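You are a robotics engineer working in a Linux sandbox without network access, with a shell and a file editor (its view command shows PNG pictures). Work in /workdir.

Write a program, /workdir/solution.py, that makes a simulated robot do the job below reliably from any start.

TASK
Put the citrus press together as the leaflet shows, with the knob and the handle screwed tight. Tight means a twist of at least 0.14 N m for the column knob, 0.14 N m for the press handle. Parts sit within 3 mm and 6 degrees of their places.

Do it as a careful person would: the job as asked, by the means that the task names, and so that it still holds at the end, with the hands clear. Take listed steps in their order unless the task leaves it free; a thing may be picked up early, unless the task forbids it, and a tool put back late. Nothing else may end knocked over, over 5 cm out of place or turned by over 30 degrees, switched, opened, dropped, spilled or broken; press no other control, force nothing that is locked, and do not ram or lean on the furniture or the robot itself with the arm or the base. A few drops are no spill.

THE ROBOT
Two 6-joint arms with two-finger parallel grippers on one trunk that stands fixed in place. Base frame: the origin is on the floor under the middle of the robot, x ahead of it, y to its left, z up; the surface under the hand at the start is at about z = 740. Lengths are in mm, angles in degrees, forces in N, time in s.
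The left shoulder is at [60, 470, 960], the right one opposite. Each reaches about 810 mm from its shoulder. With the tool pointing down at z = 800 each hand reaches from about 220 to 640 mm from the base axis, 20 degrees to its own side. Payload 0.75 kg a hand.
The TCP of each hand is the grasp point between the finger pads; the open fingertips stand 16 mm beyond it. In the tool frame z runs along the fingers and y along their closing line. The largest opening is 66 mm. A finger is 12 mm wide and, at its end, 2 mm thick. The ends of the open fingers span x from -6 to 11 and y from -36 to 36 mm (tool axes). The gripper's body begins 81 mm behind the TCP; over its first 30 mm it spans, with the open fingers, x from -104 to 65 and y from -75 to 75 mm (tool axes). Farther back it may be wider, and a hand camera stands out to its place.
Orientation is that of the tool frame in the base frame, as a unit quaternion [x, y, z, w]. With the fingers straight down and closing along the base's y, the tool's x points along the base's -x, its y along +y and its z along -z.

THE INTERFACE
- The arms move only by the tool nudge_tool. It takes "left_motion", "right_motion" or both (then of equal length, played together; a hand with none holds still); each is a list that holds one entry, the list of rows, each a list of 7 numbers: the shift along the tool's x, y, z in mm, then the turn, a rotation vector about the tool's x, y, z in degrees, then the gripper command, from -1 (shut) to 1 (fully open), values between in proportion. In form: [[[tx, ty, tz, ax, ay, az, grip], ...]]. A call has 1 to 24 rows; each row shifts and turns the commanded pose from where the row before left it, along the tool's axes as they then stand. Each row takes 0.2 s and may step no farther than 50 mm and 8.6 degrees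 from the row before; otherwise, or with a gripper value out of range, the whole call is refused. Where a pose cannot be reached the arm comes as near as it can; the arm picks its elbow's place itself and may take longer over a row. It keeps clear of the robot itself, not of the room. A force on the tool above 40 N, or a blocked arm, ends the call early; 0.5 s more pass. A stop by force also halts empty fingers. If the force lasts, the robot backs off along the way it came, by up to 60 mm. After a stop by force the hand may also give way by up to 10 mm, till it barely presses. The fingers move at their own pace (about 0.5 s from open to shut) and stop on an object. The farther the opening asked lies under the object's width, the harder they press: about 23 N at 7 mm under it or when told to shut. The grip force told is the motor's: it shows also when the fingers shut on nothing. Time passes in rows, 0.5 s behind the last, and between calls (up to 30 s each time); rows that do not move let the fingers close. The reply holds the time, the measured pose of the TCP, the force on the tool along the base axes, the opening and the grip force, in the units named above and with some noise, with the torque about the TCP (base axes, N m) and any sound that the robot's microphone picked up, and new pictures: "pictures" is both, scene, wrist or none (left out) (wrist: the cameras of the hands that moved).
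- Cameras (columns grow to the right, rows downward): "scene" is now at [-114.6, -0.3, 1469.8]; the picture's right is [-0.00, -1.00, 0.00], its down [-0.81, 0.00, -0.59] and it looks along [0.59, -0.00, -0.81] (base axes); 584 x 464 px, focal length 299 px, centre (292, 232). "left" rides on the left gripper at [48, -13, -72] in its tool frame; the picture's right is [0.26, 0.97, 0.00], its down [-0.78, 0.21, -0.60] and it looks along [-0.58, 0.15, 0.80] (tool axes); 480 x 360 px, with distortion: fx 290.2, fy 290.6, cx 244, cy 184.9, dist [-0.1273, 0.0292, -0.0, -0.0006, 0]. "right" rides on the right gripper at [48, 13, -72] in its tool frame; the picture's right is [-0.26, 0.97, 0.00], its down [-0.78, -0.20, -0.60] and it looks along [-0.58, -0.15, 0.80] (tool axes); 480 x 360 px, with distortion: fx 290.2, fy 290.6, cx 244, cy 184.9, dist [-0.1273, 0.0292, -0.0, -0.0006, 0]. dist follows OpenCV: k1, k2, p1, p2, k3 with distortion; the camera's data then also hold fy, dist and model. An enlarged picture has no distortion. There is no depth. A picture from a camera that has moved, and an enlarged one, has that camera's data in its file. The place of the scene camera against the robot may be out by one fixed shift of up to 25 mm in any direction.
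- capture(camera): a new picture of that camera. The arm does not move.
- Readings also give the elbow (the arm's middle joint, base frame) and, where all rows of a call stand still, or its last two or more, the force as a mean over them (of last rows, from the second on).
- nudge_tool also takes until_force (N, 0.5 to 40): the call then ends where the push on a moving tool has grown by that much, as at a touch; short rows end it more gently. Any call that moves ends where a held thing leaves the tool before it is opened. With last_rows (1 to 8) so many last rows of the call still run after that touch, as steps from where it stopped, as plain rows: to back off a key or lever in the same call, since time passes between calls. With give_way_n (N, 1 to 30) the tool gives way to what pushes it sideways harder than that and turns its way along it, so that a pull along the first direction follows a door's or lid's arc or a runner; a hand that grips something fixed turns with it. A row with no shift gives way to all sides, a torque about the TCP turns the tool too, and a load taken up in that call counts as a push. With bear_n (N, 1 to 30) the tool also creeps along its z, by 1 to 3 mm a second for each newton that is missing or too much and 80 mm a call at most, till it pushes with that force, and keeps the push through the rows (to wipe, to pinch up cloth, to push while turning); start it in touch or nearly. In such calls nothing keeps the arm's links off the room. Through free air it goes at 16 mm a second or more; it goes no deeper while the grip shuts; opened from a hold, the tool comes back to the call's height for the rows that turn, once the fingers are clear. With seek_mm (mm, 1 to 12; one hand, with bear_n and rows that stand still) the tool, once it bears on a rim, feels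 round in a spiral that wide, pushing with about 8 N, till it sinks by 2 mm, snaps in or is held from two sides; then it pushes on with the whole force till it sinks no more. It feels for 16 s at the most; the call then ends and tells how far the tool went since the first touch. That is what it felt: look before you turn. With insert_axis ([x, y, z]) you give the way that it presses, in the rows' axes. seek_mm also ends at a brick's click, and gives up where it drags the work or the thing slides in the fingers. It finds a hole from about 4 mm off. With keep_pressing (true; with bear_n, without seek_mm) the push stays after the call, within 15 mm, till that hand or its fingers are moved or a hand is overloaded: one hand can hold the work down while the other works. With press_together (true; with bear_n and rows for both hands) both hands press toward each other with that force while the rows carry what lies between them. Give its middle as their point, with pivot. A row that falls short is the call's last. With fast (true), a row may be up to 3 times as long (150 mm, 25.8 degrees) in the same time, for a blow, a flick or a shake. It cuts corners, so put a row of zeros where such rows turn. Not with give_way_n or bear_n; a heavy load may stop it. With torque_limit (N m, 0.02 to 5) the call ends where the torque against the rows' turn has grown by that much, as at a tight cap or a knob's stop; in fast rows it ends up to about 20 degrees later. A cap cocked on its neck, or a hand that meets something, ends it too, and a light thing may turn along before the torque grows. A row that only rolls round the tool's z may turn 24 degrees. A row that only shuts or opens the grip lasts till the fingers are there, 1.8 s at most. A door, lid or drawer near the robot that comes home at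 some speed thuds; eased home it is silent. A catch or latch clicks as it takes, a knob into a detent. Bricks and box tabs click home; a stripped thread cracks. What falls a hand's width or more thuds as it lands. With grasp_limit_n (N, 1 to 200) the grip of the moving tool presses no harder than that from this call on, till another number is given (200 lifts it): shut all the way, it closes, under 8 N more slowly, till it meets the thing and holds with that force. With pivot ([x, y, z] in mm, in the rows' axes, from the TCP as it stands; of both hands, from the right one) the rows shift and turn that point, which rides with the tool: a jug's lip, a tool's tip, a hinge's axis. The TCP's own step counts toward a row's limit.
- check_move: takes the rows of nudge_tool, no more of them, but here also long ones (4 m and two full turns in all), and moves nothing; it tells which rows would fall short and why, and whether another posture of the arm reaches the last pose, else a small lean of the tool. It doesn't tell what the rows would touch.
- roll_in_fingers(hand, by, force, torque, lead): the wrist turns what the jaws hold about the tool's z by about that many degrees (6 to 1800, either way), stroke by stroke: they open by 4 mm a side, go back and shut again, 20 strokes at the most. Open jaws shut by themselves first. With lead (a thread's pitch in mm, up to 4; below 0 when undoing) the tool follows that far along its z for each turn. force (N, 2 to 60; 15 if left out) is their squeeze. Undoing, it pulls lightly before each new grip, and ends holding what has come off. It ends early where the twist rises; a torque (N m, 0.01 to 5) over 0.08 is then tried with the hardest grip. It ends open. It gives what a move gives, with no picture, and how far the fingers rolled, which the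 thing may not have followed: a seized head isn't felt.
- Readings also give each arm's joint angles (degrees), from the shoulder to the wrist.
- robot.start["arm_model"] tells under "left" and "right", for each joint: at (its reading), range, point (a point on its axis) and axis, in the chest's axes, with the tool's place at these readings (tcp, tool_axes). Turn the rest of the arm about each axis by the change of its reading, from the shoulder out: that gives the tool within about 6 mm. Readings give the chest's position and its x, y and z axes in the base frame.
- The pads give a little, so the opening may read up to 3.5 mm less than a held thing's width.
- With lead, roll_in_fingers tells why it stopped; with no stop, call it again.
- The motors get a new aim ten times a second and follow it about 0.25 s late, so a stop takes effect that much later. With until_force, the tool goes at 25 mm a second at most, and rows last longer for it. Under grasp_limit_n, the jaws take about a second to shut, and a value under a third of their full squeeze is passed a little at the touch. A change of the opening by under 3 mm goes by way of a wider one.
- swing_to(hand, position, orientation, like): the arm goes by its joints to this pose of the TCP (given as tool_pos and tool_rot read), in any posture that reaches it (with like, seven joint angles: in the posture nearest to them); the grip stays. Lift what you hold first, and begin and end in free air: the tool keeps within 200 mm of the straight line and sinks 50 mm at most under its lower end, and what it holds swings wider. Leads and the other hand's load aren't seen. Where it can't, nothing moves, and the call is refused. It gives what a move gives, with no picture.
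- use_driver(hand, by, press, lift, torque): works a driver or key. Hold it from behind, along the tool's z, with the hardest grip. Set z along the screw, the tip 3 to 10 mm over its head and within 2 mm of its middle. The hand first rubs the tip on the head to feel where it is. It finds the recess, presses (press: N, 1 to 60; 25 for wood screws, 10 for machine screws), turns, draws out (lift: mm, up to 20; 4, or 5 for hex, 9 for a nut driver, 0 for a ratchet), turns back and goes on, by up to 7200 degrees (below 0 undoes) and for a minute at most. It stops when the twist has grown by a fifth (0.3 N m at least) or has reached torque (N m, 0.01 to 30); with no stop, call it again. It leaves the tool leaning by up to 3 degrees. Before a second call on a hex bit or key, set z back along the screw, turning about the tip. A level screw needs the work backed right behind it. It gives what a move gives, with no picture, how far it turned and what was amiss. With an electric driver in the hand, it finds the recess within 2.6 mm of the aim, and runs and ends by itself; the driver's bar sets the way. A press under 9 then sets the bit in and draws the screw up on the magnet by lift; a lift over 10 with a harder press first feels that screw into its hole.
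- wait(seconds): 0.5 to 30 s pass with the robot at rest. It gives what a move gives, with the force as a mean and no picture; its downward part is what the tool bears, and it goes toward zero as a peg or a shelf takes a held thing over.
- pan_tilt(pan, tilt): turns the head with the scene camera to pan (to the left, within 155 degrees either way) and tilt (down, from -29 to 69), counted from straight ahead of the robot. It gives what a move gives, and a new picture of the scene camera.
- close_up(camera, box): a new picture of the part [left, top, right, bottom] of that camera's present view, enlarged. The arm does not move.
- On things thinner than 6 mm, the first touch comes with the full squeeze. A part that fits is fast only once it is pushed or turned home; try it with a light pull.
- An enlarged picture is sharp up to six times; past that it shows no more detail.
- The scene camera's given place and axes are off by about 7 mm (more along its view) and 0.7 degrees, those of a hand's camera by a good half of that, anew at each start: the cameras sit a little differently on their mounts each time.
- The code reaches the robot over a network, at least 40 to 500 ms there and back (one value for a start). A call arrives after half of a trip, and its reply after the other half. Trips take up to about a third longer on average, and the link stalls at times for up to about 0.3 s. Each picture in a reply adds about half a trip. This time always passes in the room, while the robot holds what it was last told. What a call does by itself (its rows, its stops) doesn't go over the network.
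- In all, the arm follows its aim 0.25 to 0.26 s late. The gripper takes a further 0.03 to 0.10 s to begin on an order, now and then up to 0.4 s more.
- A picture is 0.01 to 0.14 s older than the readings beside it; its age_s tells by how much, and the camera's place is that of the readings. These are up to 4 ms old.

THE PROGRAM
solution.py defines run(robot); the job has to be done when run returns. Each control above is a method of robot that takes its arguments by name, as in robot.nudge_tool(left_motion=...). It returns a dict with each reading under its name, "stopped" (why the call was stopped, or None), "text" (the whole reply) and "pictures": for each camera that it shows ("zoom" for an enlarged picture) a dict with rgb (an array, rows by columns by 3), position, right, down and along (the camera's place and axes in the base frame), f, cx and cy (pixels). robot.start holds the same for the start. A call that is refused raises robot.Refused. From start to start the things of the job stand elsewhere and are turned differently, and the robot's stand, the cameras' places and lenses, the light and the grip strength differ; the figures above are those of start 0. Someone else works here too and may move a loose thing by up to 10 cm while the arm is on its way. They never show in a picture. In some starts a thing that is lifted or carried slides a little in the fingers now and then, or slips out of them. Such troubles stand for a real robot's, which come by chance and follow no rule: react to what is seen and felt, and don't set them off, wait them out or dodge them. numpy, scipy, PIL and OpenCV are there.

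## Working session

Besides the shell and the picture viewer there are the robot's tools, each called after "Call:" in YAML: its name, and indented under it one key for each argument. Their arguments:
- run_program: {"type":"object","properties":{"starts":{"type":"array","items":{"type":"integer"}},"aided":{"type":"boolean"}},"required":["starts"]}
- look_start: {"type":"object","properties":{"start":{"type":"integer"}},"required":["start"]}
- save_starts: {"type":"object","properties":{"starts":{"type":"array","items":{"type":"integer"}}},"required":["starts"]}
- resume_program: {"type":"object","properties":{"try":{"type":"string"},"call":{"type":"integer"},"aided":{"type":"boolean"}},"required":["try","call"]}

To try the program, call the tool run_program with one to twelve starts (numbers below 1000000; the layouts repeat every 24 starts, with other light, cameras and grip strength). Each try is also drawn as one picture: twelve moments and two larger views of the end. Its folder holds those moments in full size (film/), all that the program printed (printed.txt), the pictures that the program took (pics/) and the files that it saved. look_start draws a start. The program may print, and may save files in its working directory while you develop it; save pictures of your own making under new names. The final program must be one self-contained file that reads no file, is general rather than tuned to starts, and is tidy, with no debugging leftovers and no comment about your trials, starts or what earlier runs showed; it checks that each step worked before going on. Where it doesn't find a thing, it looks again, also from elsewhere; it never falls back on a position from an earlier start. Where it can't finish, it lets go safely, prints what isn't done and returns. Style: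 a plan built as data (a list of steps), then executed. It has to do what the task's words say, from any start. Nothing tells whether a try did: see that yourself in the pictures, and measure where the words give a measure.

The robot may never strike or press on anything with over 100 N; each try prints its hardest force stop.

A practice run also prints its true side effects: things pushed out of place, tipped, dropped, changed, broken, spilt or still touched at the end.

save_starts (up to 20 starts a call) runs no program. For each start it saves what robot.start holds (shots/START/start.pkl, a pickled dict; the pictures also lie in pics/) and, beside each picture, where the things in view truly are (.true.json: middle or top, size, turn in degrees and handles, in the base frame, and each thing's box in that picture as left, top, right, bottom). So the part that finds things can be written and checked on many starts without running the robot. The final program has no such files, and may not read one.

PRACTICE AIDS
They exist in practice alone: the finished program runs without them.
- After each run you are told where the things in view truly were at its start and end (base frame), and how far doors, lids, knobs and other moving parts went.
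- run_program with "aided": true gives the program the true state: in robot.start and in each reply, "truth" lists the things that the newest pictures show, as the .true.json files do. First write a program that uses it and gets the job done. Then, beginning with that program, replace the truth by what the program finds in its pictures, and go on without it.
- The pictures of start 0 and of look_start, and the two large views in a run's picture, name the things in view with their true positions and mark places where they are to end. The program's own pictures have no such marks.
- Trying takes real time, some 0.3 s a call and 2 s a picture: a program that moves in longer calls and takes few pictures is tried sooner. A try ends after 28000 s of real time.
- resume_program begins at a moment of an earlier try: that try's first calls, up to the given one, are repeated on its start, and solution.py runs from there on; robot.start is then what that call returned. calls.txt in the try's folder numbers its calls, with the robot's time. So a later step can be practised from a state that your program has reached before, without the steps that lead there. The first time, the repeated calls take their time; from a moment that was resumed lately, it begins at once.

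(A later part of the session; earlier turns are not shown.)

```bash
cd /workdir && cat src/45_find.py src/50_rig.py
```

```text
# ---------------------------------------------------------------- finding things

# Ranges of lightness, red against green and green against blue, all relative to the table's colour.
PAINTS = {
    "green": [((-3, 0.2), (-2, -0.25), (-0.1, 0.4))],
    "black": [((-5, -0.8), (-0.15, 0.15), (-0.25, 0.15))],
    "brown": [((-3, -0.5), (0.28, 1), (0, 0.7))],
    "wood": [((-1.5, 0.3), (0.08, 0.36), (0.17, 0.55))],
    "steel": [((-2, 1), (-0.2, 0.06), (-0.4, -0.035)), ((-2, -0.4), (-0.2, 0.08), (-0.4, 0.08))],
    "paper": [((-5, 1), (-2, 0.08), (-0.4, 0.4))],
}


@dataclass
class Looks:
    """How a thing shows: its paints (main one first), the ways in which it may lie and its headings when upright."""

    paints: tuple
    rests: tuple = ((0, 0),)        # tilt, and toward which of its sides
    headings: range = range(1)


LOOKS = {
    "leaflet": Looks(("paper",), headings=range(-24, 25, 3)),
    "base": Looks(("green",), headings=range(0, 360, 5)),
    "peg board": Looks(("wood",), headings=range(0, 180, 6)),
    "drying ring": Looks(("wood", "brown", "steel")),
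    "handle": Looks(("brown",), ((0, 0), (89, 0))),
    "bracket": Looks(("green",), ((0, 0), (171.6, 180)), range(0, 360, 6)),
    "head": Looks(("green", "steel"), ((0, 0), (128, 96), (128, -96)), range(0, 360, 6)),
    "sleeve": Looks(("black",), ((0, 0), (90, 0)), range(0, 90, 15)),
    "funnel": Looks(("steel",), ((0, 0), (37, 0), (180, 0))),
    "strainer": Looks(("steel",), ((0, 0), (131, 0))),
    "cup": Looks(("steel",), ((0, 0), (87, 0), (180, 0))),
    "spring": Looks(("steel",), ((0, 0), (90, 0)), range(0, 360, 45)),
    "knob": Looks(("black",), ((0, 0), (73, 0), (180, 0))),
}
PLATES = {"peg board": 11.5, "base": 15.5}      # things that others may stand on, and their heights
FUNNEL_IN_RING = shift(z=4.2)


class Outline:
    """The convex outline of some points, seen from above."""

    def __init__(self, points):
        self.sides = ConvexHull(points[:, :2]).equations

    def margin(self, points):
        return -(points[..., :2] @ self.sides[:, :2].T + self.sides[:, 2]).max(-1)

    def spots(self, step, margin=0):
        x, y = np.meshgrid(*[np.arange(*span, step) for span in WORK_AREA])
        spots = np.stack([x.ravel(), y.ravel(), np.full(x.size, TABLE)], -1)
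        return spots[self.margin(spots) > margin]


def table_outline(views):
    table = TableMap(views, 4)
    _, patches = cv2.connectedComponents(cv2.morphologyEx(np.uint8(table.bare), cv2.MORPH_OPEN, np.ones((5, 5))))
    return Outline(table.grid[patches == 1 + np.bincount(patches.ravel())[1:].argmax()])


def grow(mask, by):
    return cv2.dilate(np.uint8(mask), np.ones((2 * by + 1,) * 2)) > 0


def along_sight(pose, mesh, eye, level):
    """The pose slid along the line of sight till the shape stands on a level."""
    toward_eye = eye - move(pose, mesh.middle)
    return shift(*toward_eye / toward_eye[2] * (level - move(pose, mesh.hull)[:, 2].min())) @ pose


def likeness(edges):
    """How well pictures bear out a contour, from 0 to 1."""
    support = np.concatenate([e.support() for e in edges])
    return support.sum() / (len(support) + 0.15 * sum(e.total - len(e.points) for e in edges) + 5)


class Clues:
    """Where a wide picture of the table shows each paint, and edges of each direction."""

    WAYS = 8

    def __init__(self, view, table):
        self.view, self.silhouettes = view, {}
        self.scale = np.linalg.norm(view.eye - view.on_level(view.centre, TABLE)) / view.focal[0]
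        self.spots = table.spots(3 * self.scale)
        colour, pixels = blur(log_colour(view.rgb), 0.8), view.project(self.spots)
        top = self.pick(colour, pixels[view.inside(pixels)])
        colour -= np.median(top[top.mean(1) >= np.median(top.mean(1))], axis=0)
        traits = np.dstack([colour.mean(-1), chroma(colour)])
        self.paints = {name: np.any([((traits > low) & (traits < high)).all(-1) for low, high in np.swapaxes(ranges, 1, 2)], 0)
                       for name, ranges in PAINTS.items()}
        ways = np.pi * np.arange(self.WAYS) / self.WAYS
        slope = np.array([np.linalg.norm(np.cos(a) * view.slopes[0] + np.sin(a) * view.slopes[1], axis=-1) for a in ways])
        strength = slope ** 2 / (slope ** 2 + (0.07 * view.light.mean(-1) + 0.002) ** 2)
        strength *= slope > 2.5 * np.roll(slope, self.WAYS // 2, 0)
        self.edges = np.array([blur(cv2.dilate(image, np.ones((3, 3))), 1.2) for image in strength])

    def pick(self, image, pixels, *first):
        column, row = np.moveaxis(np.clip(pixels + 0.5, 0, self.view.size - 1).astype(int), -1, 0)
        return image[(*first, row, column)]

    def paint(self, name):
        return np.any([self.paints[paint] for paint in LOOKS[name].paints], 0)

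    def taken(self, name, known):
        """The pixels that the arms and the known things account for, unless the thing sought shows before them."""
        masks = [np.pad(np.zeros(self.view.size[::-1] - 2, bool), 1, constant_values=True)]
        for thing, (mesh, pose) in itertools.zip_longest(known, screens(self.view, known)):
            key = id(mesh), pose.tobytes()
            if key not in self.silhouettes:
                self.silhouettes[key] = grow(mesh.silhouette(self.view, pose), 1)
            masks.append(self.silhouettes[key])
            if thing and thing.name in ("leaflet", *PLATES):
                foreign = self.paints[LOOKS[name].paints[0]] & ~self.paint(thing.name)
                masks[-1] = masks[-1] & ~grow(~grow(~foreign, int(5 / self.scale)), int(9 / self.scale))
        return np.any(masks, 0)

    def guesses(self, name, rest, known, most=4):
        """The likeliest poses of a thing that lies on the table in a given way, with their scores."""
        view, mesh, taken = self.view, SHAPES[name], self.taken(name, known)
        main = blur(self.paints[LOOKS[name].paints[0]] & ~taken, 0.5 * mesh.radius / self.scale)
        paint, edges = np.where(taken, 0.35, self.paint(name)), np.where(taken, 0.3, self.edges)
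        lying = mesh.resting(*rest)
        middles = view.project(self.spots + move(lying, mesh.middle))
        spots = self.spots[view.inside(middles) & (self.pick(main, middles) > 0.05)]
        body = mesh.skin[np.random.default_rng(0).choice(len(mesh.skin), 32)]
        found = []
        for pose in about("z", np.array(LOOKS[name].headings if rest[0] == 0 else range(0, 360, 10))) @ lying:
            tint = self.pick(paint, view.project(spots[:, None] + move(pose, body))).mean(1)
            near, tint = spots[tint > 0.4], tint[tint > 0.4]
            tiles = np.round(near / (70 * self.scale)) @ [1, 100, 0]
            for tile in (tiles == number for number in np.unique(tiles)):
                placed = shift(*near[tile].mean(0)) @ pose
                points, along, _, _ = mesh.contour(view, inverse(view.pose) @ placed, 120)
                right, down = (view.project(move(placed, points + 0.1 * along)) - view.project(move(placed, points))).T
                ways = np.round(np.arctan2(right, -down) * self.WAYS / np.pi).astype(int) % self.WAYS
                score = self.pick(edges, view.project(near[tile, None] + move(pose, points)), ways).sum(1) / (len(points) + 1)
                score += 0.5 * np.minimum(tint[tile], 0.8)
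                found.append((score.max(), shift(*near[tile][score.argmax()]) @ pose))
        best = []
        for score, pose in sorted(found, key=lambda guess: -guess[0]):
            if len(best) < most and all(np.abs(move(pose - kept, body)).mean() > 0.08 * mesh.radius for _, kept in best):
                best.append((score, pose))
        return best

    def shows(self, thing):
        return self.view.inside(self.view.project(move(thing.pose, thing.mesh.skin[::5])), 4).mean()

    def examine(self, thing, known):
        """Fit a thing that lies still to the picture, and tell how well the picture then bears it out."""
        level = move(thing.pose, thing.mesh.hull)[:, 2].min()
        free = doubt(thing.pose, 4 * self.scale, 0.3, 0.3 if thing.pose[2, 2] > 0.99 else 4, 8)
        edges = fit({thing: free}, [self.view], known, (6, 3, 2), 250)[thing]
        thing.pose = along_sight(thing.pose, thing.mesh, self.view.eye, level)
        tints = self.paint(thing.name)[thing.mesh.silhouette(self.view, thing.pose) & ~self.taken(thing.name, known)]
        return likeness(edges) * self.shows(thing) ** 0.5 * min(1, (tints.sum() + 10) / (0.7 * len(tints) + 25))


def footings(name, pose, eye, known):
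    """The poses, on the table or on a plate, that a picture from this eye cannot tell from the given one."""
    mesh, found = SHAPES[name], [pose]
    for plate in known:
        if plate.name in PLATES:
            outline = Outline(move(plate.pose, plate.mesh.hull))
            if outline.margin(move(pose, mesh.middle)) > 0:
                found = found[1:]
            raised = along_sight(pose, mesh, eye, TABLE + PLATES[plate.name])
            if outline.margin(move(raised, mesh.middle)) > -3:
                found.append(raised)
    return found


def find(name, clues, known):
    """The thing in the pose that best explains one of the pictures, and how well it does."""
    tried = [(0, None)]

    def consider(pose, sources):
        thing = Thing(name, pose)
        tried.append((max(sources, key=lambda c: c.shows(thing)).examine(thing, known), thing))

    for ring in known:
        if (name, ring.name) == ("funnel", "drying ring"):
            consider(ring.pose @ FUNNEL_IN_RING, clues)
    for rest in LOOKS[name].rests:
        if max(score for score, _ in tried) > 0.7:
            break
        guesses = [(score, pose, c) for c in clues for score, pose in c.guesses(name, rest, known)]
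        for _, guess, source in sorted(guesses, key=lambda guess: -guess[0])[:4]:
            for pose in footings(name, guess, source.view.eye, known):
                consider(pose, [c for c in clues if np.allclose(c.view.eye, source.view.eye, atol=1)])
    return max(tried, key=lambda entry: entry[0])


def find_all(names, clues, known):
    """Add to the known things those that the pictures show, the clear cases first."""
    for enough in (0.52, 0.38):
        for name in names:
            if name not in known:
                score, thing = find(name, clues, list(known.values()))
                if score > enough:
                    known[name] = thing
                    thing.score = score
# ---------------------------------------------------------------- the robot

OPEN = 66.0
PARK = np.array([-25.0, -28, 110, 0, 97, -5])       # out of the scene camera's view of the table


class Arm:
    """One arm, led joint by joint so that the sag and the friction of its soft joints cancel."""

    SAG = np.array([0, 0.16, 0.085, 0.8, 0.36, 2.0])        # degrees for each N m of weight
    PLAY = np.array([0.15, 0.61, 0.34, 0.10, 0.12, 0.12])   # degrees that friction holds back
    PLAY_GAIN = np.array([0, 0.075, 0, 0, 0, 0])            # more of that for each N m

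    def __init__(self, rig, side):
        self.rig, self.side, self.told_chain = rig, side, rig.calibration.told_chains[side]
        self.read(rig.robot.start)
        self.aim = self.reading.copy()
        self.opening = OPEN
        self.learnt = np.zeros((2, 6))      # further lag when a joint turns forward, and back

    def read(self, reply):
        """Take the joint readings, sharpened by the reading of the tool's pose."""
        told = shift(*reply[f"{self.side}_tool_pos"])
        told[:3, :3] = Rotation.from_quat(reply[f"{self.side}_tool_rot"]).as_matrix()
        q = np.array(reply[f"{self.side}_joint angles"])[JOINTS]
        J = self.told_chain.jacobian(q)
        self.reading = q + np.linalg.solve(J.T @ J + np.eye(6), J.T @ to_twist(inverse(self.told_chain.tool(q)) @ told))
        self.gap = reply[f"{self.side}_finger_gap"]

    @property
    def chain(self):
        return self.rig.calibration.chains[self.side]

    @property
    def offsets(self):
        return self.rig.calibration.offsets[self.side]

    @property
    def joints(self):
        return self.reading + self.offsets

    @property
    def pose(self):
        return self.chain.tool(self.joints)

    def lag(self, q, way):
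        """By how much the joints stay off their aim; way is 1, -1 or, at rest, 0 for each."""
        elbow, wrist, tool = self.chain.frames(q + np.eye(7, 6) * 0.01)
        energy = 9.81e-3 * (0.81 * elbow[:, 2, 3] + 0.58 * wrist[:, 2, 3] + 0.85 * move(tool, [-19, 0, -91])[:, 2])
        weight = (energy[:6] - energy[6]) / np.radians(0.01)
        learnt = ((1 + way) * self.learnt[0] + (1 - way) * self.learnt[1]) / 2
        return learnt - self.SAG * weight - way * (self.PLAY + self.PLAY_GAIN * np.abs(weight))

    def aim_for(self, q, way):
        return q - self.offsets - self.lag(q, way)

    def swing(self, q):
        """Go through free air, joint by joint."""
        aim = self.aim_for(q, np.clip(q - self.joints, -1, 1))
        goal = self.told_chain.tool(aim)
        self.send("swing_to", aim, hand=self.side, position=goal[:3, 3].tolist(), like=np.insert(aim, 2, 0).tolist(),
                  orientation=Rotation.from_matrix(goal[:3, :3]).as_quat().tolist())

    def send(self, control, aim, **arguments):
        reply = self.rig.call(control, **arguments)
        self.aim = aim
        if reply["stopped"] or "out of reach" in reply["text"]:
            self.aim = self.aim_for(self.joints, np.zeros(6))
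            raise Trouble(f"the {self.side} arm stopped: {reply['stopped'] or 'out of reach'}")

    def play(self, aims, **options):
        """Send one row for each aim, or more where the step is long."""
        steps = [self.aim]
        for aim in aims:
            poses = self.told_chain.tool(np.linspace(steps[-1], aim, 9))
            longest = 8 * np.linalg.norm(to_twist(inverse(poses[:-1]) @ poses[1:]).reshape(-1, 2, 3), axis=-1).max(0)
            count = int(max(*longest / [40, 7.5], np.abs(aim - steps[-1]).max() / 10)) + 1
            steps += list(np.linspace(steps[-1], aim, count + 1)[1:])
        poses = self.told_chain.tool(steps)
        rows = [[*row, 2 * self.opening / OPEN - 1] for row in to_twist(inverse(poses[:-1]) @ poses[1:]).tolist()]
        for batch in np.array_split(np.arange(len(rows)), (len(rows) + 23) // 24):
            self.send("nudge_tool", steps[batch[-1] + 1], **options,
                      **{f"{self.side}_motion": [[rows[k] for k in batch]]})

    def follow(self, path, learn=True):
        """Go along a path of joint angles, one for each row, and come to rest without strain."""
        start = self.joints
        ways = [np.zeros(6)]
        for step in np.diff([start, *path], axis=0):
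            ways.append(np.clip(ways[-1] + step / 0.06, -1, 1))
        self.play([self.aim_for(start, 0.8 * ways[1]), *map(self.aim_for, path, ways[1:]),
                   *[self.aim_for(path[-1], ways[-1])] * 2, self.aim_for(path[-1], ways[0])])
        if learn:
            miss = np.clip(self.joints - path[-1], -0.5, 0.5)
            self.learnt += 0.25 * miss * [ways[-1] > 0.9, ways[-1] < -0.9]

    def travel(self, postures):
        """Go through free air from posture to posture; rows cannot lead through a straight wrist, so there it swings."""
        path = [self.joints]
        for q in postures:
            path += list(np.linspace(path[-1], q, int(np.abs(q - path[-1]).max() / 3) + 2)[1:])
        runs = [list(run) for bent, run in itertools.groupby(path, lambda q: abs(q[4]) > 12) if bent]
        for run in runs:
            if run[0] is not path[0]:
                self.swing(run[0])
            if len(run) > 3:
                self.play([self.aim_for(q, np.zeros(6)) for q in run[len(run) % 2 + 1::2]])
        self.swing(path[-1])

    def line(self, goal, stride=10.0):
        """Joint angles along the straight way to a tool pose, about stride mm apart."""
        twist = to_twist(inverse(self.pose) @ goal)
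        count = int(max(np.linalg.norm(twist[:3]) / stride, np.linalg.norm(twist[3:]) / 5)) + 1
        path = [self.joints]
        for part in np.linspace(0, 1, count + 1)[1:]:
            path.append(self.chain.solve(self.pose @ from_twist(part * twist), path[-1]))
        if not np.isfinite(path).all():
            raise Trouble(f"the {self.side} arm cannot reach")
        return path[1:]

    def reach(self, goal, stride=10.0, within=0.6):
        """Go straight to a tool pose in free air and settle there."""
        for _ in range(4):
            self.follow(self.line(goal, stride))
            miss = to_twist(inverse(goal) @ self.pose)
            if np.linalg.norm(miss[:3]) < within and np.linalg.norm(miss[3:]) < within:
                break

    def relax(self):
        """Aim at where the arm stands, so that it presses on nothing."""
        self.play([self.aim_for(self.joints, np.zeros(6))])

    def fingers(self, opening, force=200):
        self.opening = float(np.clip(opening, 0, OPEN))
        self.play([self.aim], grasp_limit_n=force)


class Rig:
    """The two arms and the three cameras."""

    def __init__(self, robot):
        self.robot, self.settled = robot, False
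        self.calibration = Calibration(robot.start)
        self.arms = {side: Arm(self, side) for side in SIDES}
        self.lenses = {camera: View(picture) for camera, picture in robot.start["pictures"].items()}

    def call(self, control, **arguments):
        try:
            reply = getattr(self.robot, control)(**arguments)
        except self.robot.Refused as refusal:
            raise Trouble(f"{control} was refused: {refusal}") from None
        if "left_tool_pos" in reply:
            self.settled = control == "wait"
            for arm in self.arms.values():
                arm.read(reply)
        return reply

    def placed(self, view, camera):
        """The view with the arms' state noted and its camera's true pose."""
        view.side = camera if camera in SIDES else None
        view.hands = {side: (arm.reading, arm.gap) for side, arm in self.arms.items()}
        return self.calibration.place(view)

    def look(self, camera, point=None, span=None):
        """A new picture: the whole view, or one about span mm high round a point."""
        if not self.settled:
            self.call("wait", seconds=0.5)
        if point is None:
            picture = self.call("capture", camera=camera)["pictures"][camera]
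        else:
            lens = self.placed(self.lenses[camera], camera)
            half = span * lens.focal[1] / np.linalg.norm(point - lens.eye) / lens.size[1] / 2
            half = np.clip(half, 1 / 12, 1 / 2) * lens.size
            middle = np.clip(lens.project(point), half, lens.size - half)
            picture = self.call("close_up", camera=camera, box=[*middle - half, *middle + half])["pictures"]["zoom"]
        return self.placed(View(picture), camera)

    def aim_head(self):
        self.lenses["scene"] = View(self.call("pan_tilt", pan=0, tilt=49)["pictures"]["scene"])

    def survey(self):
        return [self.look("scene", np.array([425, y, TABLE]), 480) for y in (410, 50, -310)]
```

```bash
cd /workdir && cat src/55_plan.py src/70_work.py src/75_job.py
```

```text
# ---------------------------------------------------------------- grips

BACK = 45.0     # how far from a part the open hand starts and ends


@dataclass
class Pinch:
    """A place on a part for the fingers, and the headings from which they may come."""

    place: tuple
    width: float
    headings: tuple = (0,)
    cost: float = 0.0
    spare: float = 10.0     # room on each side when they are open


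@dataclass
class Grip:
    """The tool's pose in a part's axes, and how far the fingers open to let go."""

    pose: np.ndarray
    width: float
    opening: float
    cost: float


ROUND = 24      # a round part is tried in so many turns
ALL_WAYS, BOTH_WAYS = tuple(range(0, 360, 15)), (0, 180)


@dataclass
class Part:
    """What the program knows about handling a part."""

    name: str
    turns: int              # in how many turns about its axis it is the same
    pinches: list
    rests: tuple = (0,)     # tilts in which it may be put down on the table
    spins: tuple = (0,)     # turns about its axis that a wide picture hardly tells apart
    two_ended: bool = False

    @cached_property
    def alike(self):
        turns = about("z", np.arange(self.turns) * 360 / self.turns)
        over = shift(z=2 * SHAPES[self.name].middle[2]) @ about("x", 180)
        return np.concatenate([turns, over @ turns]) if self.two_ended else turns

    @cached_property
    def grips(self):
        """All grips at which the hand touches the part with its pads alone."""
        tree, found = cKDTree(SHAPES[self.name].skin), []
        for pinch in self.pinches:
            opening = min(pinch.width + 2 * pinch.spare, OPEN)
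            body = np.concatenate([PALM.skin, *[p[p[:, 2] < -25] for p in finger_points(pinch.width)]])
            tips = np.concatenate(finger_points(pinch.width + 7))
            for way, tilt, roll, (depth, cost) in itertools.product(
                    pinch.headings, range(0, 150, 6), BOTH_WAYS, ((2, 0), (9, 0.5))):
                pose = (shift(*pinch.place) @ about("z", way) @ about("y", 180 - tilt) @ about("z", roll)
                        @ shift(-3, 0, -depth))
                if all(np.isinf(tree.query(move(pose, points), distance_upper_bound=room)[0]).all()
                       for points, room in ((tips, 2.2), (body, 3))):
                    found.append(Grip(pose, pinch.width, opening, pinch.cost + cost))
        return found


def finger_points(gap):
    return [FINGERS[sign].skin + [0, sign * gap / 2, 0] for sign in (1, -1)]


PARTS = {part.name: part for part in (
    Part("sleeve", 4, [Pinch((0, 0, z), 36, ALL_WAYS[:6], cost) for z, cost in ((50, 0), (72, 0.2))],
         spins=ALL_WAYS[:6], two_ended=True),
    Part("cup", ROUND, [Pinch((0, 0, 44), 56.7, cost=0.3), Pinch((0, 28.3, 47), 1, BOTH_WAYS, 0.6),
                        Pinch((0, 0, 22), 54.4, cost=0.6)], (0, 87)),
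    Part("bracket", 1, [Pinch((0, 0, 18), 42, ALL_WAYS, 0.3), Pinch((34, 0, 7), 21.6, BOTH_WAYS)]),
    Part("funnel", ROUND, [Pinch((0, 45.8, 46), 1, BOTH_WAYS)], (37,)),
    Part("strainer", ROUND, [Pinch((0, 0, 11), 46.5, spare=5.5)]),
    Part("spring", ROUND, [Pinch((0, 0, z), 35.4, cost=cost) for z, cost in ((42, 0), (58, 0.2))],
         spins=ALL_WAYS[::3], two_ended=True),
    Part("head", 1, [Pinch((0, 0, 28), 42, ALL_WAYS, 1.0), Pinch((46, 0, 37), 22, BOTH_WAYS)]),
    Part("knob", ROUND, [Pinch((0, 0, 22), 33), Pinch((0, 0, 8), 24, cost=0.8, spare=13)], (0, 73)),
    Part("handle", ROUND, [Pinch((0, 0, z), 26, cost=cost) for z, cost in ((55, 0), (78, 0.1))]),
)}


# ---------------------------------------------------------------- planning

def ramp(value, least, enough):
    """A cost that is nil from enough on, rises to 1 at least and is infinite below that."""
    return np.where(value >= least, np.clip((enough - value) / (enough - least), 0, 1) ** 2, np.inf)


def strain(chain, q):
    """Cost of postures that are near a joint's end, a straight wrist or a straight elbow."""
    margin = np.minimum(q - chain.limits[:, 0], chain.limits[:, 1] - q).min(-1)
    bend = np.abs(q[..., 4])
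    return (ramp(margin, 4, 20) + ramp(bend, 10, 32) + ramp(q[..., 2], 28, 70) + ramp(-bend, -112, -90)
            + 0.15 * ramp(-np.abs(q[..., 3]), -180, 0))


def postures_along(chain, poses):
    """Postures for a row of tool poses (first axis), for both turns of the wrist, and the cost of each."""
    q = chain.postures(poses)
    jump = np.abs(np.diff(q, axis=0)).max((0, -1), initial=0)
    return q, strain(chain, q).max(0) + ramp(-jump, -70, -30)


class Space:
    """All that one arm must keep clear of: the table, the counters beside it, the robot's stand and the given meshes."""

    def __init__(self, arm, pieces):
        self.chain = arm.chain
        self.tree = cKDTree(np.concatenate([move(pose, mesh.skin) for mesh, pose in pieces]))

    def clearance(self, points, most):
        x, y, z = points.T
        stand, counters = np.maximum(x - 180, z - 1020), np.maximum(700 - np.abs(y), z - 900)
        things = self.tree.query(points, distance_upper_bound=most)[0]
        return min(most, np.min([things, z - TABLE, stand, counters]))

    def room(self, q, gap, load=None, most=25):
        """Least distance of the fingers, and that of the rest of the arm and its load."""
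        elbow, wrist, tool = self.chain.frames(q)
        palm = move(tool, PALM.skin)
        local = move(inverse(wrist), palm)
        folded = np.linalg.norm(local[local[:, 0] < -45, 1:], axis=1).min(initial=100) - 25
        body = [palm, move(elbow, FOREARM.skin[FOREARM.skin[:, 0] > 60])]
        if load:
            body.append(move(tool @ load.pose, load.mesh.skin[::3]))
        return (self.clearance(move(tool, np.concatenate(finger_points(gap))), most),
                min(self.clearance(np.concatenate(body), most), folded))

    def crowding(self, path, gap):
        """Cost of coming near to things in these postures."""
        worst = 0
        for q in path:
            fingers, body = self.room(q, gap)
            worst = max(worst, ramp(fingers, 2.3, 9) + 1.5 * ramp(body, 5, 20))
            if np.isinf(worst):
                break
        return worst

    def route(self, start, goal, gap, load=None):
        """Postures to swing through, so that all keeps well clear on the way."""
        wanted = [min(*self.room(q, gap, load, 30)) for q in (start, goal)]

        def free(a, b):
            count = int(np.abs((b - a) * [11, 11, 8, 4, 4, 2.5]).sum() / 25) + 2
            for part in sorted(np.linspace(0, 1, count + 1)[1:], key=lambda p: abs(p - 0.5)):
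                q = a + part * (b - a)
                need = min(24, *[0.75 * room + 0.6 * np.abs(q - end).max() for room, end in zip(wanted, (start, goal))])
                if min(self.room(q, gap, load, need)) < need:
                    return False
            return True

        rng = np.random.default_rng(0)
        trees = [[start]], [[goal]]     # each holds the ways that lead out from its end
        if free(start, goal):
            return [goal]
        for attempt in range(400):
            own, other = trees[attempt % 2], trees[1 - attempt % 2]
            way = own[rng.integers(len(own))]
            q = way[-1] + rng.normal([0, -14, 0, 0, 0, 0], [10, 12, 12, 12, 12, 15])
            if np.isfinite(strain(self.chain, q)) and free(way[-1], q):
                own.append([*way, q])
                back = min(other, key=lambda way: np.abs(way[-1] - q).max())
                if free(q, back[-1]):
                    way = (own[-1] + back[::-1])[::1 if own is trees[0] else -1]
                    for k in range(len(way) - 2, 0, -1):
                        if free(way[k - 1], way[k + 1]):
                            del way[k]
                    return way[1:]
        raise Trouble("there is no free way for the arm")


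@dataclass
class Stance:
    """A pose of a part, and how far it goes straight up from there before it is free."""

    pose: np.ndarray
    rise: float = 55.0
    cost: float = 0.0

    def tools(self, grips, count=2):
        """Tool poses from the open hand's start, over the grip itself, to the part lifted clear."""
        at = self.pose @ grips
        return np.array([*[at @ shift(z=-d) for d in np.linspace(BACK, 0, count, endpoint=False)],
                         *[shift(z=h) @ at for h in np.linspace(0, self.rise, count + 1)]])


@dataclass
class Hold:
    """An arm's hold on a part in a stance."""

    stance: Stance
    side: str
    grip: Grip
    turn: np.ndarray        # which of the part's like turns
    postures: np.ndarray    # from the open hand's start to the part lifted clear


class Holds:
    """The cost of each hold, by stance, arm, grip and like turn. Room is checked only on demand."""

    OUTLINE = np.concatenate([PALM.hull, FINGERS[1].hull + [0, 18, 0], FINGERS[-1].hull - [0, 18, 0]])

    def __init__(self, part, grips, stances, spaces):
        self.part, self.grips, self.stances, self.spaces, self.checked = part, grips, stances, spaces, {}
        self.poses = part.alike @ np.array([grip.pose for grip in grips])[:, None]
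        cost = np.full((len(stances), len(spaces), *self.poses.shape[:2], 2), np.inf, np.float32)
        for s, stance in enumerate(stances):
            height = (stance.pose @ self.poses)[..., 2, :]
            above = (height[..., :3] @ self.OUTLINE.T).min(-1) + height[..., 3] > TABLE + 2
            for a, space in enumerate(spaces.values()):
                cost[s, a, above] = postures_along(space.chain, stance.tools(self.poses[above]))[1] + stance.cost / 2
        self.cost = cost.reshape(*cost.shape[:3], -1) + np.float32([grip.cost / 2 for grip in grips])[:, None]

    def check(self, key):
        if key not in self.checked:
            s, a, k, m = key
            side, space = list(self.spaces.items())[a]
            path = space.chain.postures(self.stances[s].tools(self.poses[k, m // 2], 4))[:, m % 2]
            self.checked[key] = Hold(self.stances[s], side, self.grips[k], self.part.alike[m // 2], path)
            self.cost[key] += space.crowding([path[4], *path], self.grips[k].opening) if np.isfinite(path).all() else np.inf
        return self.checked[key]

    def cheapest(self):
        while np.isfinite(self.cost.min()):
            key = np.unravel_index(self.cost.argmin(), self.cost.shape)
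            if key in self.checked:
                return self.checked[key]
            self.check(key)
        return None

    def carries(self):
        """The holds, two for each carry, that bring the part from the first stance to the second, and their cost.

        It may be put down in the further stances, for another grip or the other hand.
        """
        best, found, least = self.cost.min(-1), None, np.inf
        for tries in range(6000):
            keys = [(*key, self.cost[key].argmin()) for key in cheapest_way(best, 3 if len(self.stances) > 2 else 1)]
            if not keys or least <= sum(self.cost[key] for key in keys) + 0.003 * tries:
                break
            for key in keys[::-1]:
                self.check(key)
                best[key[:3]] = self.cost[key[:3]].min()
                if np.isinf(self.cost[key]):
                    break
            if sum(self.cost[key] for key in keys) < least:
                found, least = [self.checked[key] for key in keys], sum(self.cost[key] for key in keys)
        return found, least


def cheapest_way(cost, most):
    """Stance, arm and grip of each hold on the cheapest way, of so many carries at most, from stance 0 to stance 1."""
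    to_go, onward = [np.where(np.arange(len(cost)) == 1, 0, np.inf).astype(cost.dtype)], []
    for _ in range(most):
        onward.append((cost + to_go[-1][:, None, None]).min(0))
        to_go.append(np.minimum(to_go[0], (cost + onward[-1]).min((1, 2))))
    holds, stance = [], 0
    while stance != 1 and np.isfinite(to_go.pop()[stance]):
        arm, grip = np.unravel_index((cost[stance] + onward.pop()).argmin(), cost.shape[1:])
        holds.append((stance, arm, grip))
        stance = (cost[:, arm, grip] + to_go[-1]).argmin()
        holds.append((stance, arm, grip))
    return holds


def free_stances(part, table, others):
    """Stances on free spots of the table, from its right to its left."""
    mesh = SHAPES[part.name]
    radius = np.linalg.norm((mesh.hull - mesh.middle)[:, :2], axis=1).max()
    spots = table.spots(15, 0.7 * radius + 20)
    room = cKDTree(np.concatenate([move(thing.pose, thing.mesh.skin)[:, :2] for thing in others])).query(spots[:, :2])[0] - radius
    fitness = np.where(room > 15, 2 * np.minimum(room, 50), -np.inf)
    best = {(fitness - np.linalg.norm(spots - [380, y, TABLE], axis=1)).argmax() for y in (-250, -120, 0, 120, 250)}
    return [Stance(shift(*spots[k]) @ about("z", turn) @ mesh.resting(tilt), cost=2)
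            for k in best for tilt in part.rests for turn in range(0, 360 // (1 if tilt else part.turns), 30)]


def plan_strokes(part, home, spaces):
    """A hold from which a hand can turn a round part far clockwise, and by how many degrees."""
    step, options = 5, []
    grips = [grip for grip in part.grips if grip.cost < 0.3]
    turns = about("z", -np.arange(0, 480, step))
    tools = home @ turns[:, None] @ np.array([grip.pose for grip in grips])
    for side, space in spaces.items():
        q = space.chain.postures(tools)
        costs = np.maximum(strain(space.chain, q[:-1]), ramp(-np.abs(np.diff(q, axis=0)).max(-1), -30, -12))
        for arc in (90, 75, 60, 45, 30):
            cost = sliding_window_view(costs, arc // step + 1, 0).max(-1)[:360 // step] + 45 / arc
            options += [(cost[t, k, w], side, arc, t, k, w, q[t:t + arc // step + 1, k, w]) for t, k, w in np.argwhere(np.isfinite(cost))]
    least, found, crowded = np.inf, None, {}
    for cost, side, arc, t, k, w, path in sorted(options, key=lambda option: option[0]):
        if cost >= least:
            break
        space, opening = spaces[side], grips[k].opening
        way_in = space.chain.postures(tools[t, k] @ shift(z=-np.array([BACK, BACK / 2])))[:, w]
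        for n, q in enumerate(path):
            if (side, t + n, k) not in crowded:
                crowded[side, t + n, k] = space.crowding([q], opening)
        cost += max(crowded[side, t + n, k] for n in range(len(path))) + 0.3 * strain(space.chain, way_in).max()
        if cost < least and np.abs(way_in - path[0]).max() < 70 and space.crowding(way_in, opening) < 1:
            least, found = cost, (Hold(Stance(home), side, grips[k], turns[t], np.array([*way_in, *path])), arc)
    if found is None:
        raise Trouble(f"no hand has room to turn the {part.name}")
    return found
# ---------------------------------------------------------------- handling

def other(side):
    return SIDES[1 - SIDES.index(side)]


class Bench:
    """The robot at its table, and what it knows of the things there."""

    def __init__(self, rig):
        self.rig, self.arms = rig, rig.arms
        self.things = {}

    def where(self, thing):
        return thing.pose if thing.holder is None else self.arms[thing.holder].pose @ thing.pose

    def load(self, side):
        return next((thing for thing in self.things.values() if thing.holder == side), None)

    def pieces(self, side, without=None, partner=None):
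        """Meshes and poses of what stands in one arm's way; partner is a posture of the other arm."""
        arm = self.arms[other(side)]
        return [*[(thing.mesh, self.where(thing)) for thing in self.things.values()
                  if thing is not without and thing.holder != side],
                *arm_pieces(arm.chain.frames(arm.joints if partner is None else partner), arm.gap)]

    def travel(self, side, goal):
        """Swing an arm to a posture, round all that is in the way."""
        arm = self.arms[side]
        if np.abs(goal - arm.joints).max() < 3:
            return
        arm.travel(Space(arm, self.pieces(side)).route(arm.joints, goal, arm.gap, self.load(side)))

    def viewpoint(self, side, point, elevation, sweep=(), besides=()):
        """A posture in which a hand's camera sees the point, from another side than the given eyes."""
        arm = self.arms[side]
        way, rise, distance, roll, offset = (a.ravel() for a in np.meshgrid(
            np.arange(0, 360, 10), elevation + np.array([-12, 0, 12]), (190, 240, 300), (0, 90, 180, 270), (8, 20)))
        frame = shift(*point) @ about("z", way) @ about("y", 90 + rise) @ shift(z=-distance) @ about("z", roll - 90)
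        tools = frame @ about("x", -offset) @ inverse(self.rig.calibration.mounts[side])
        q, cost = postures_along(arm.chain, tools[None])
        cost = cost + 0.001 * np.abs(q[0] - arm.joints).sum(-1)
        cost += (((rise - elevation) / 20) ** 2 + (distance / 400) ** 2)[:, None]
        for eye in besides:
            cost += 1.5 * np.cos(np.radians(way) - np.arctan2(*(point - eye)[1::-1]))[:, None] ** 2
        near = Space(arm, [*self.pieces(side), *sweep])
        for k, turn in zip(*np.unravel_index(np.nan_to_num(cost, nan=np.inf).argsort(None), cost.shape)):
            if not np.isfinite(cost[k, turn]):
                break
            sight = np.linspace(frame[k, :3, 3], point - 45 * frame[k, :3, 2], 16)
            if near.clearance(sight, 20) > 16 and min(near.room(q[0, k, turn], OPEN, most=30)) >= 30:
                return q[0, k, turn]
        return None

    def measure(self, doubts, views, reaches=(8, 4, 2)):
        return fit(doubts, views, list(self.things.values()), reaches)

    def park(self, side):
        self.travel(side, PARK)

    def pick(self, thing, hold):
        """Grip a thing and lift it clear."""
        arm = self.arms[hold.side]
        self.park(other(hold.side))
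        self.travel(hold.side, hold.postures[0])
        arm.fingers(hold.grip.opening)
        middle = move(thing.pose, thing.mesh.middle)
        views = [self.rig.look(hold.side), self.rig.look("scene", middle, 2.4 * thing.mesh.radius + 30)]
        before = thing.pose
        show(self.measure({thing: doubt(thing.pose, 5, 1, 0.5, 4)}, views, (12, 6, 3, 2)), "pick")
        print("pick moved", to_twist(inverse(before) @ thing.pose))
        grip = thing.pose @ hold.turn @ hold.grip.pose
        arm.reach(grip @ shift(z=-BACK / 2), within=1.5)
        arm.reach(grip, within=1.5)
        arm.fingers(0)
        print("gap", arm.gap, hold.grip.width)
        thing.pose, thing.holder = inverse(arm.pose) @ thing.pose @ hold.turn, hold.side
        goal = shift(z=hold.stance.rise) @ arm.pose
        arm.follow(arm.line(goal), learn=False)
        print("lifted", arm.gap, arm.pose[:3, 3] - goal[:3, 3])

    def guide(self, thing, goal, stride=10.0, learn=True):
        """Move a held thing straight to a pose; returns how far it stays off, in that pose's axes."""
        arm = self.arms[thing.holder]
        arm.follow(arm.line(goal @ inverse(thing.pose), stride), learn)
        return to_twist(inverse(goal) @ self.where(thing))

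    def release(self, thing, opening):
        arm = self.arms[thing.holder]
        arm.relax()
        thing.pose, thing.holder = self.where(thing), None
        arm.fingers(opening)
        arm.follow(arm.line(arm.pose @ shift(z=-BACK)))

    def hover(self, step, thing, hold):
        arm, support, watcher = self.arms[hold.side], self.things[step.on], other(hold.side)
        self.travel(hold.side, hold.postures[-1])
        focus = move(support.pose, np.add(step.at, [0, 0, step.mouth + 15]))
        sweep = [piece for q in hold.postures for piece in arm_pieces(arm.chain.frames(q), OPEN)]
        eye = self.rig.placed(self.rig.lenses["scene"], "scene").eye
        q = self.viewpoint(watcher, focus, 20, sweep, [eye])
        print("watcher", q)
        self.travel(watcher, q)
        for height, reaches in ((step.rise - 4, (16, 8, 4, 2)), (step.mouth + 5, (4, 2))):
            self.guide(thing, support.pose @ shift(*step.at) @ shift(z=height) @ hold.turn)
            self.sight(step, thing, reaches)

    def sight(self, step, thing, reaches):
        support = self.things[step.on]
        middle = move(self.where(thing), thing.mesh.middle)
        span = 1.7 * thing.mesh.radius + 60
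        views = [self.rig.look(camera, middle - [0, 0, 15], span) for camera in ("scene", other(thing.holder))]
        views.append(self.rig.look(thing.holder))
        p, pb = thing.pose, support.pose
        show(self.measure({thing: doubt(self.where(thing), 3, 3, 3, 5), support: doubt(support.pose, 2, 1, 0.3, 0.3)},
                          views, reaches), thing.name)
        print("in hand", to_twist(inverse(p) @ thing.pose), "support", to_twist(inverse(pb) @ support.pose))

    def lower(self, step, thing, hold):
        support = self.things[step.on]
        home = support.pose @ shift(*step.at) @ hold.turn
        depth = max(step.mouth - 9, -2)
        for attempt in range(6):
            print("aim", self.guide(thing, shift(z=step.mouth + 5) @ home))
            off = self.guide(thing, shift(z=depth) @ home, 4, False)
            print("entry", off)
            if off[2] < 4.5:
                break
        if depth > -2:
            print("down", self.guide(thing, shift(z=-3) @ home, 8, False))
# ---------------------------------------------------------------- the job

@dataclass
class Step:
    """A part, the thing it goes on, and its place in that thing's axes."""

    part: str
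    on: str
    at: tuple
    mouth: float        # how far above its place the part begins to be guided
    rise: float         # how far above its place it is free
    twist: float = 0.0  # for a screwed part


PLAN = [
    Step("sleeve", "base", (0, 0, 16), 240, 264),
    Step("cup", "base", (SPAN, 0, 16), 3, 40),
    Step("bracket", "base", (0, 0, 106), 150, 174),
    Step("funnel", "bracket", (SPAN, 0, -25.8), 14, 48),
    Step("strainer", "funnel", (0, 0, 36.2), 16, 36),
    Step("spring", "base", (0, 0, 134), 122, 146),
    Step("head", "base", (0, 0, 209), 47, 71),
    Step("handle", "head", (85, 0, 43.6), 12, 30, 0.14),
    Step("knob", "base", (0, 0, COLUMN_TOP), 12, 30, 0.14),
]
```

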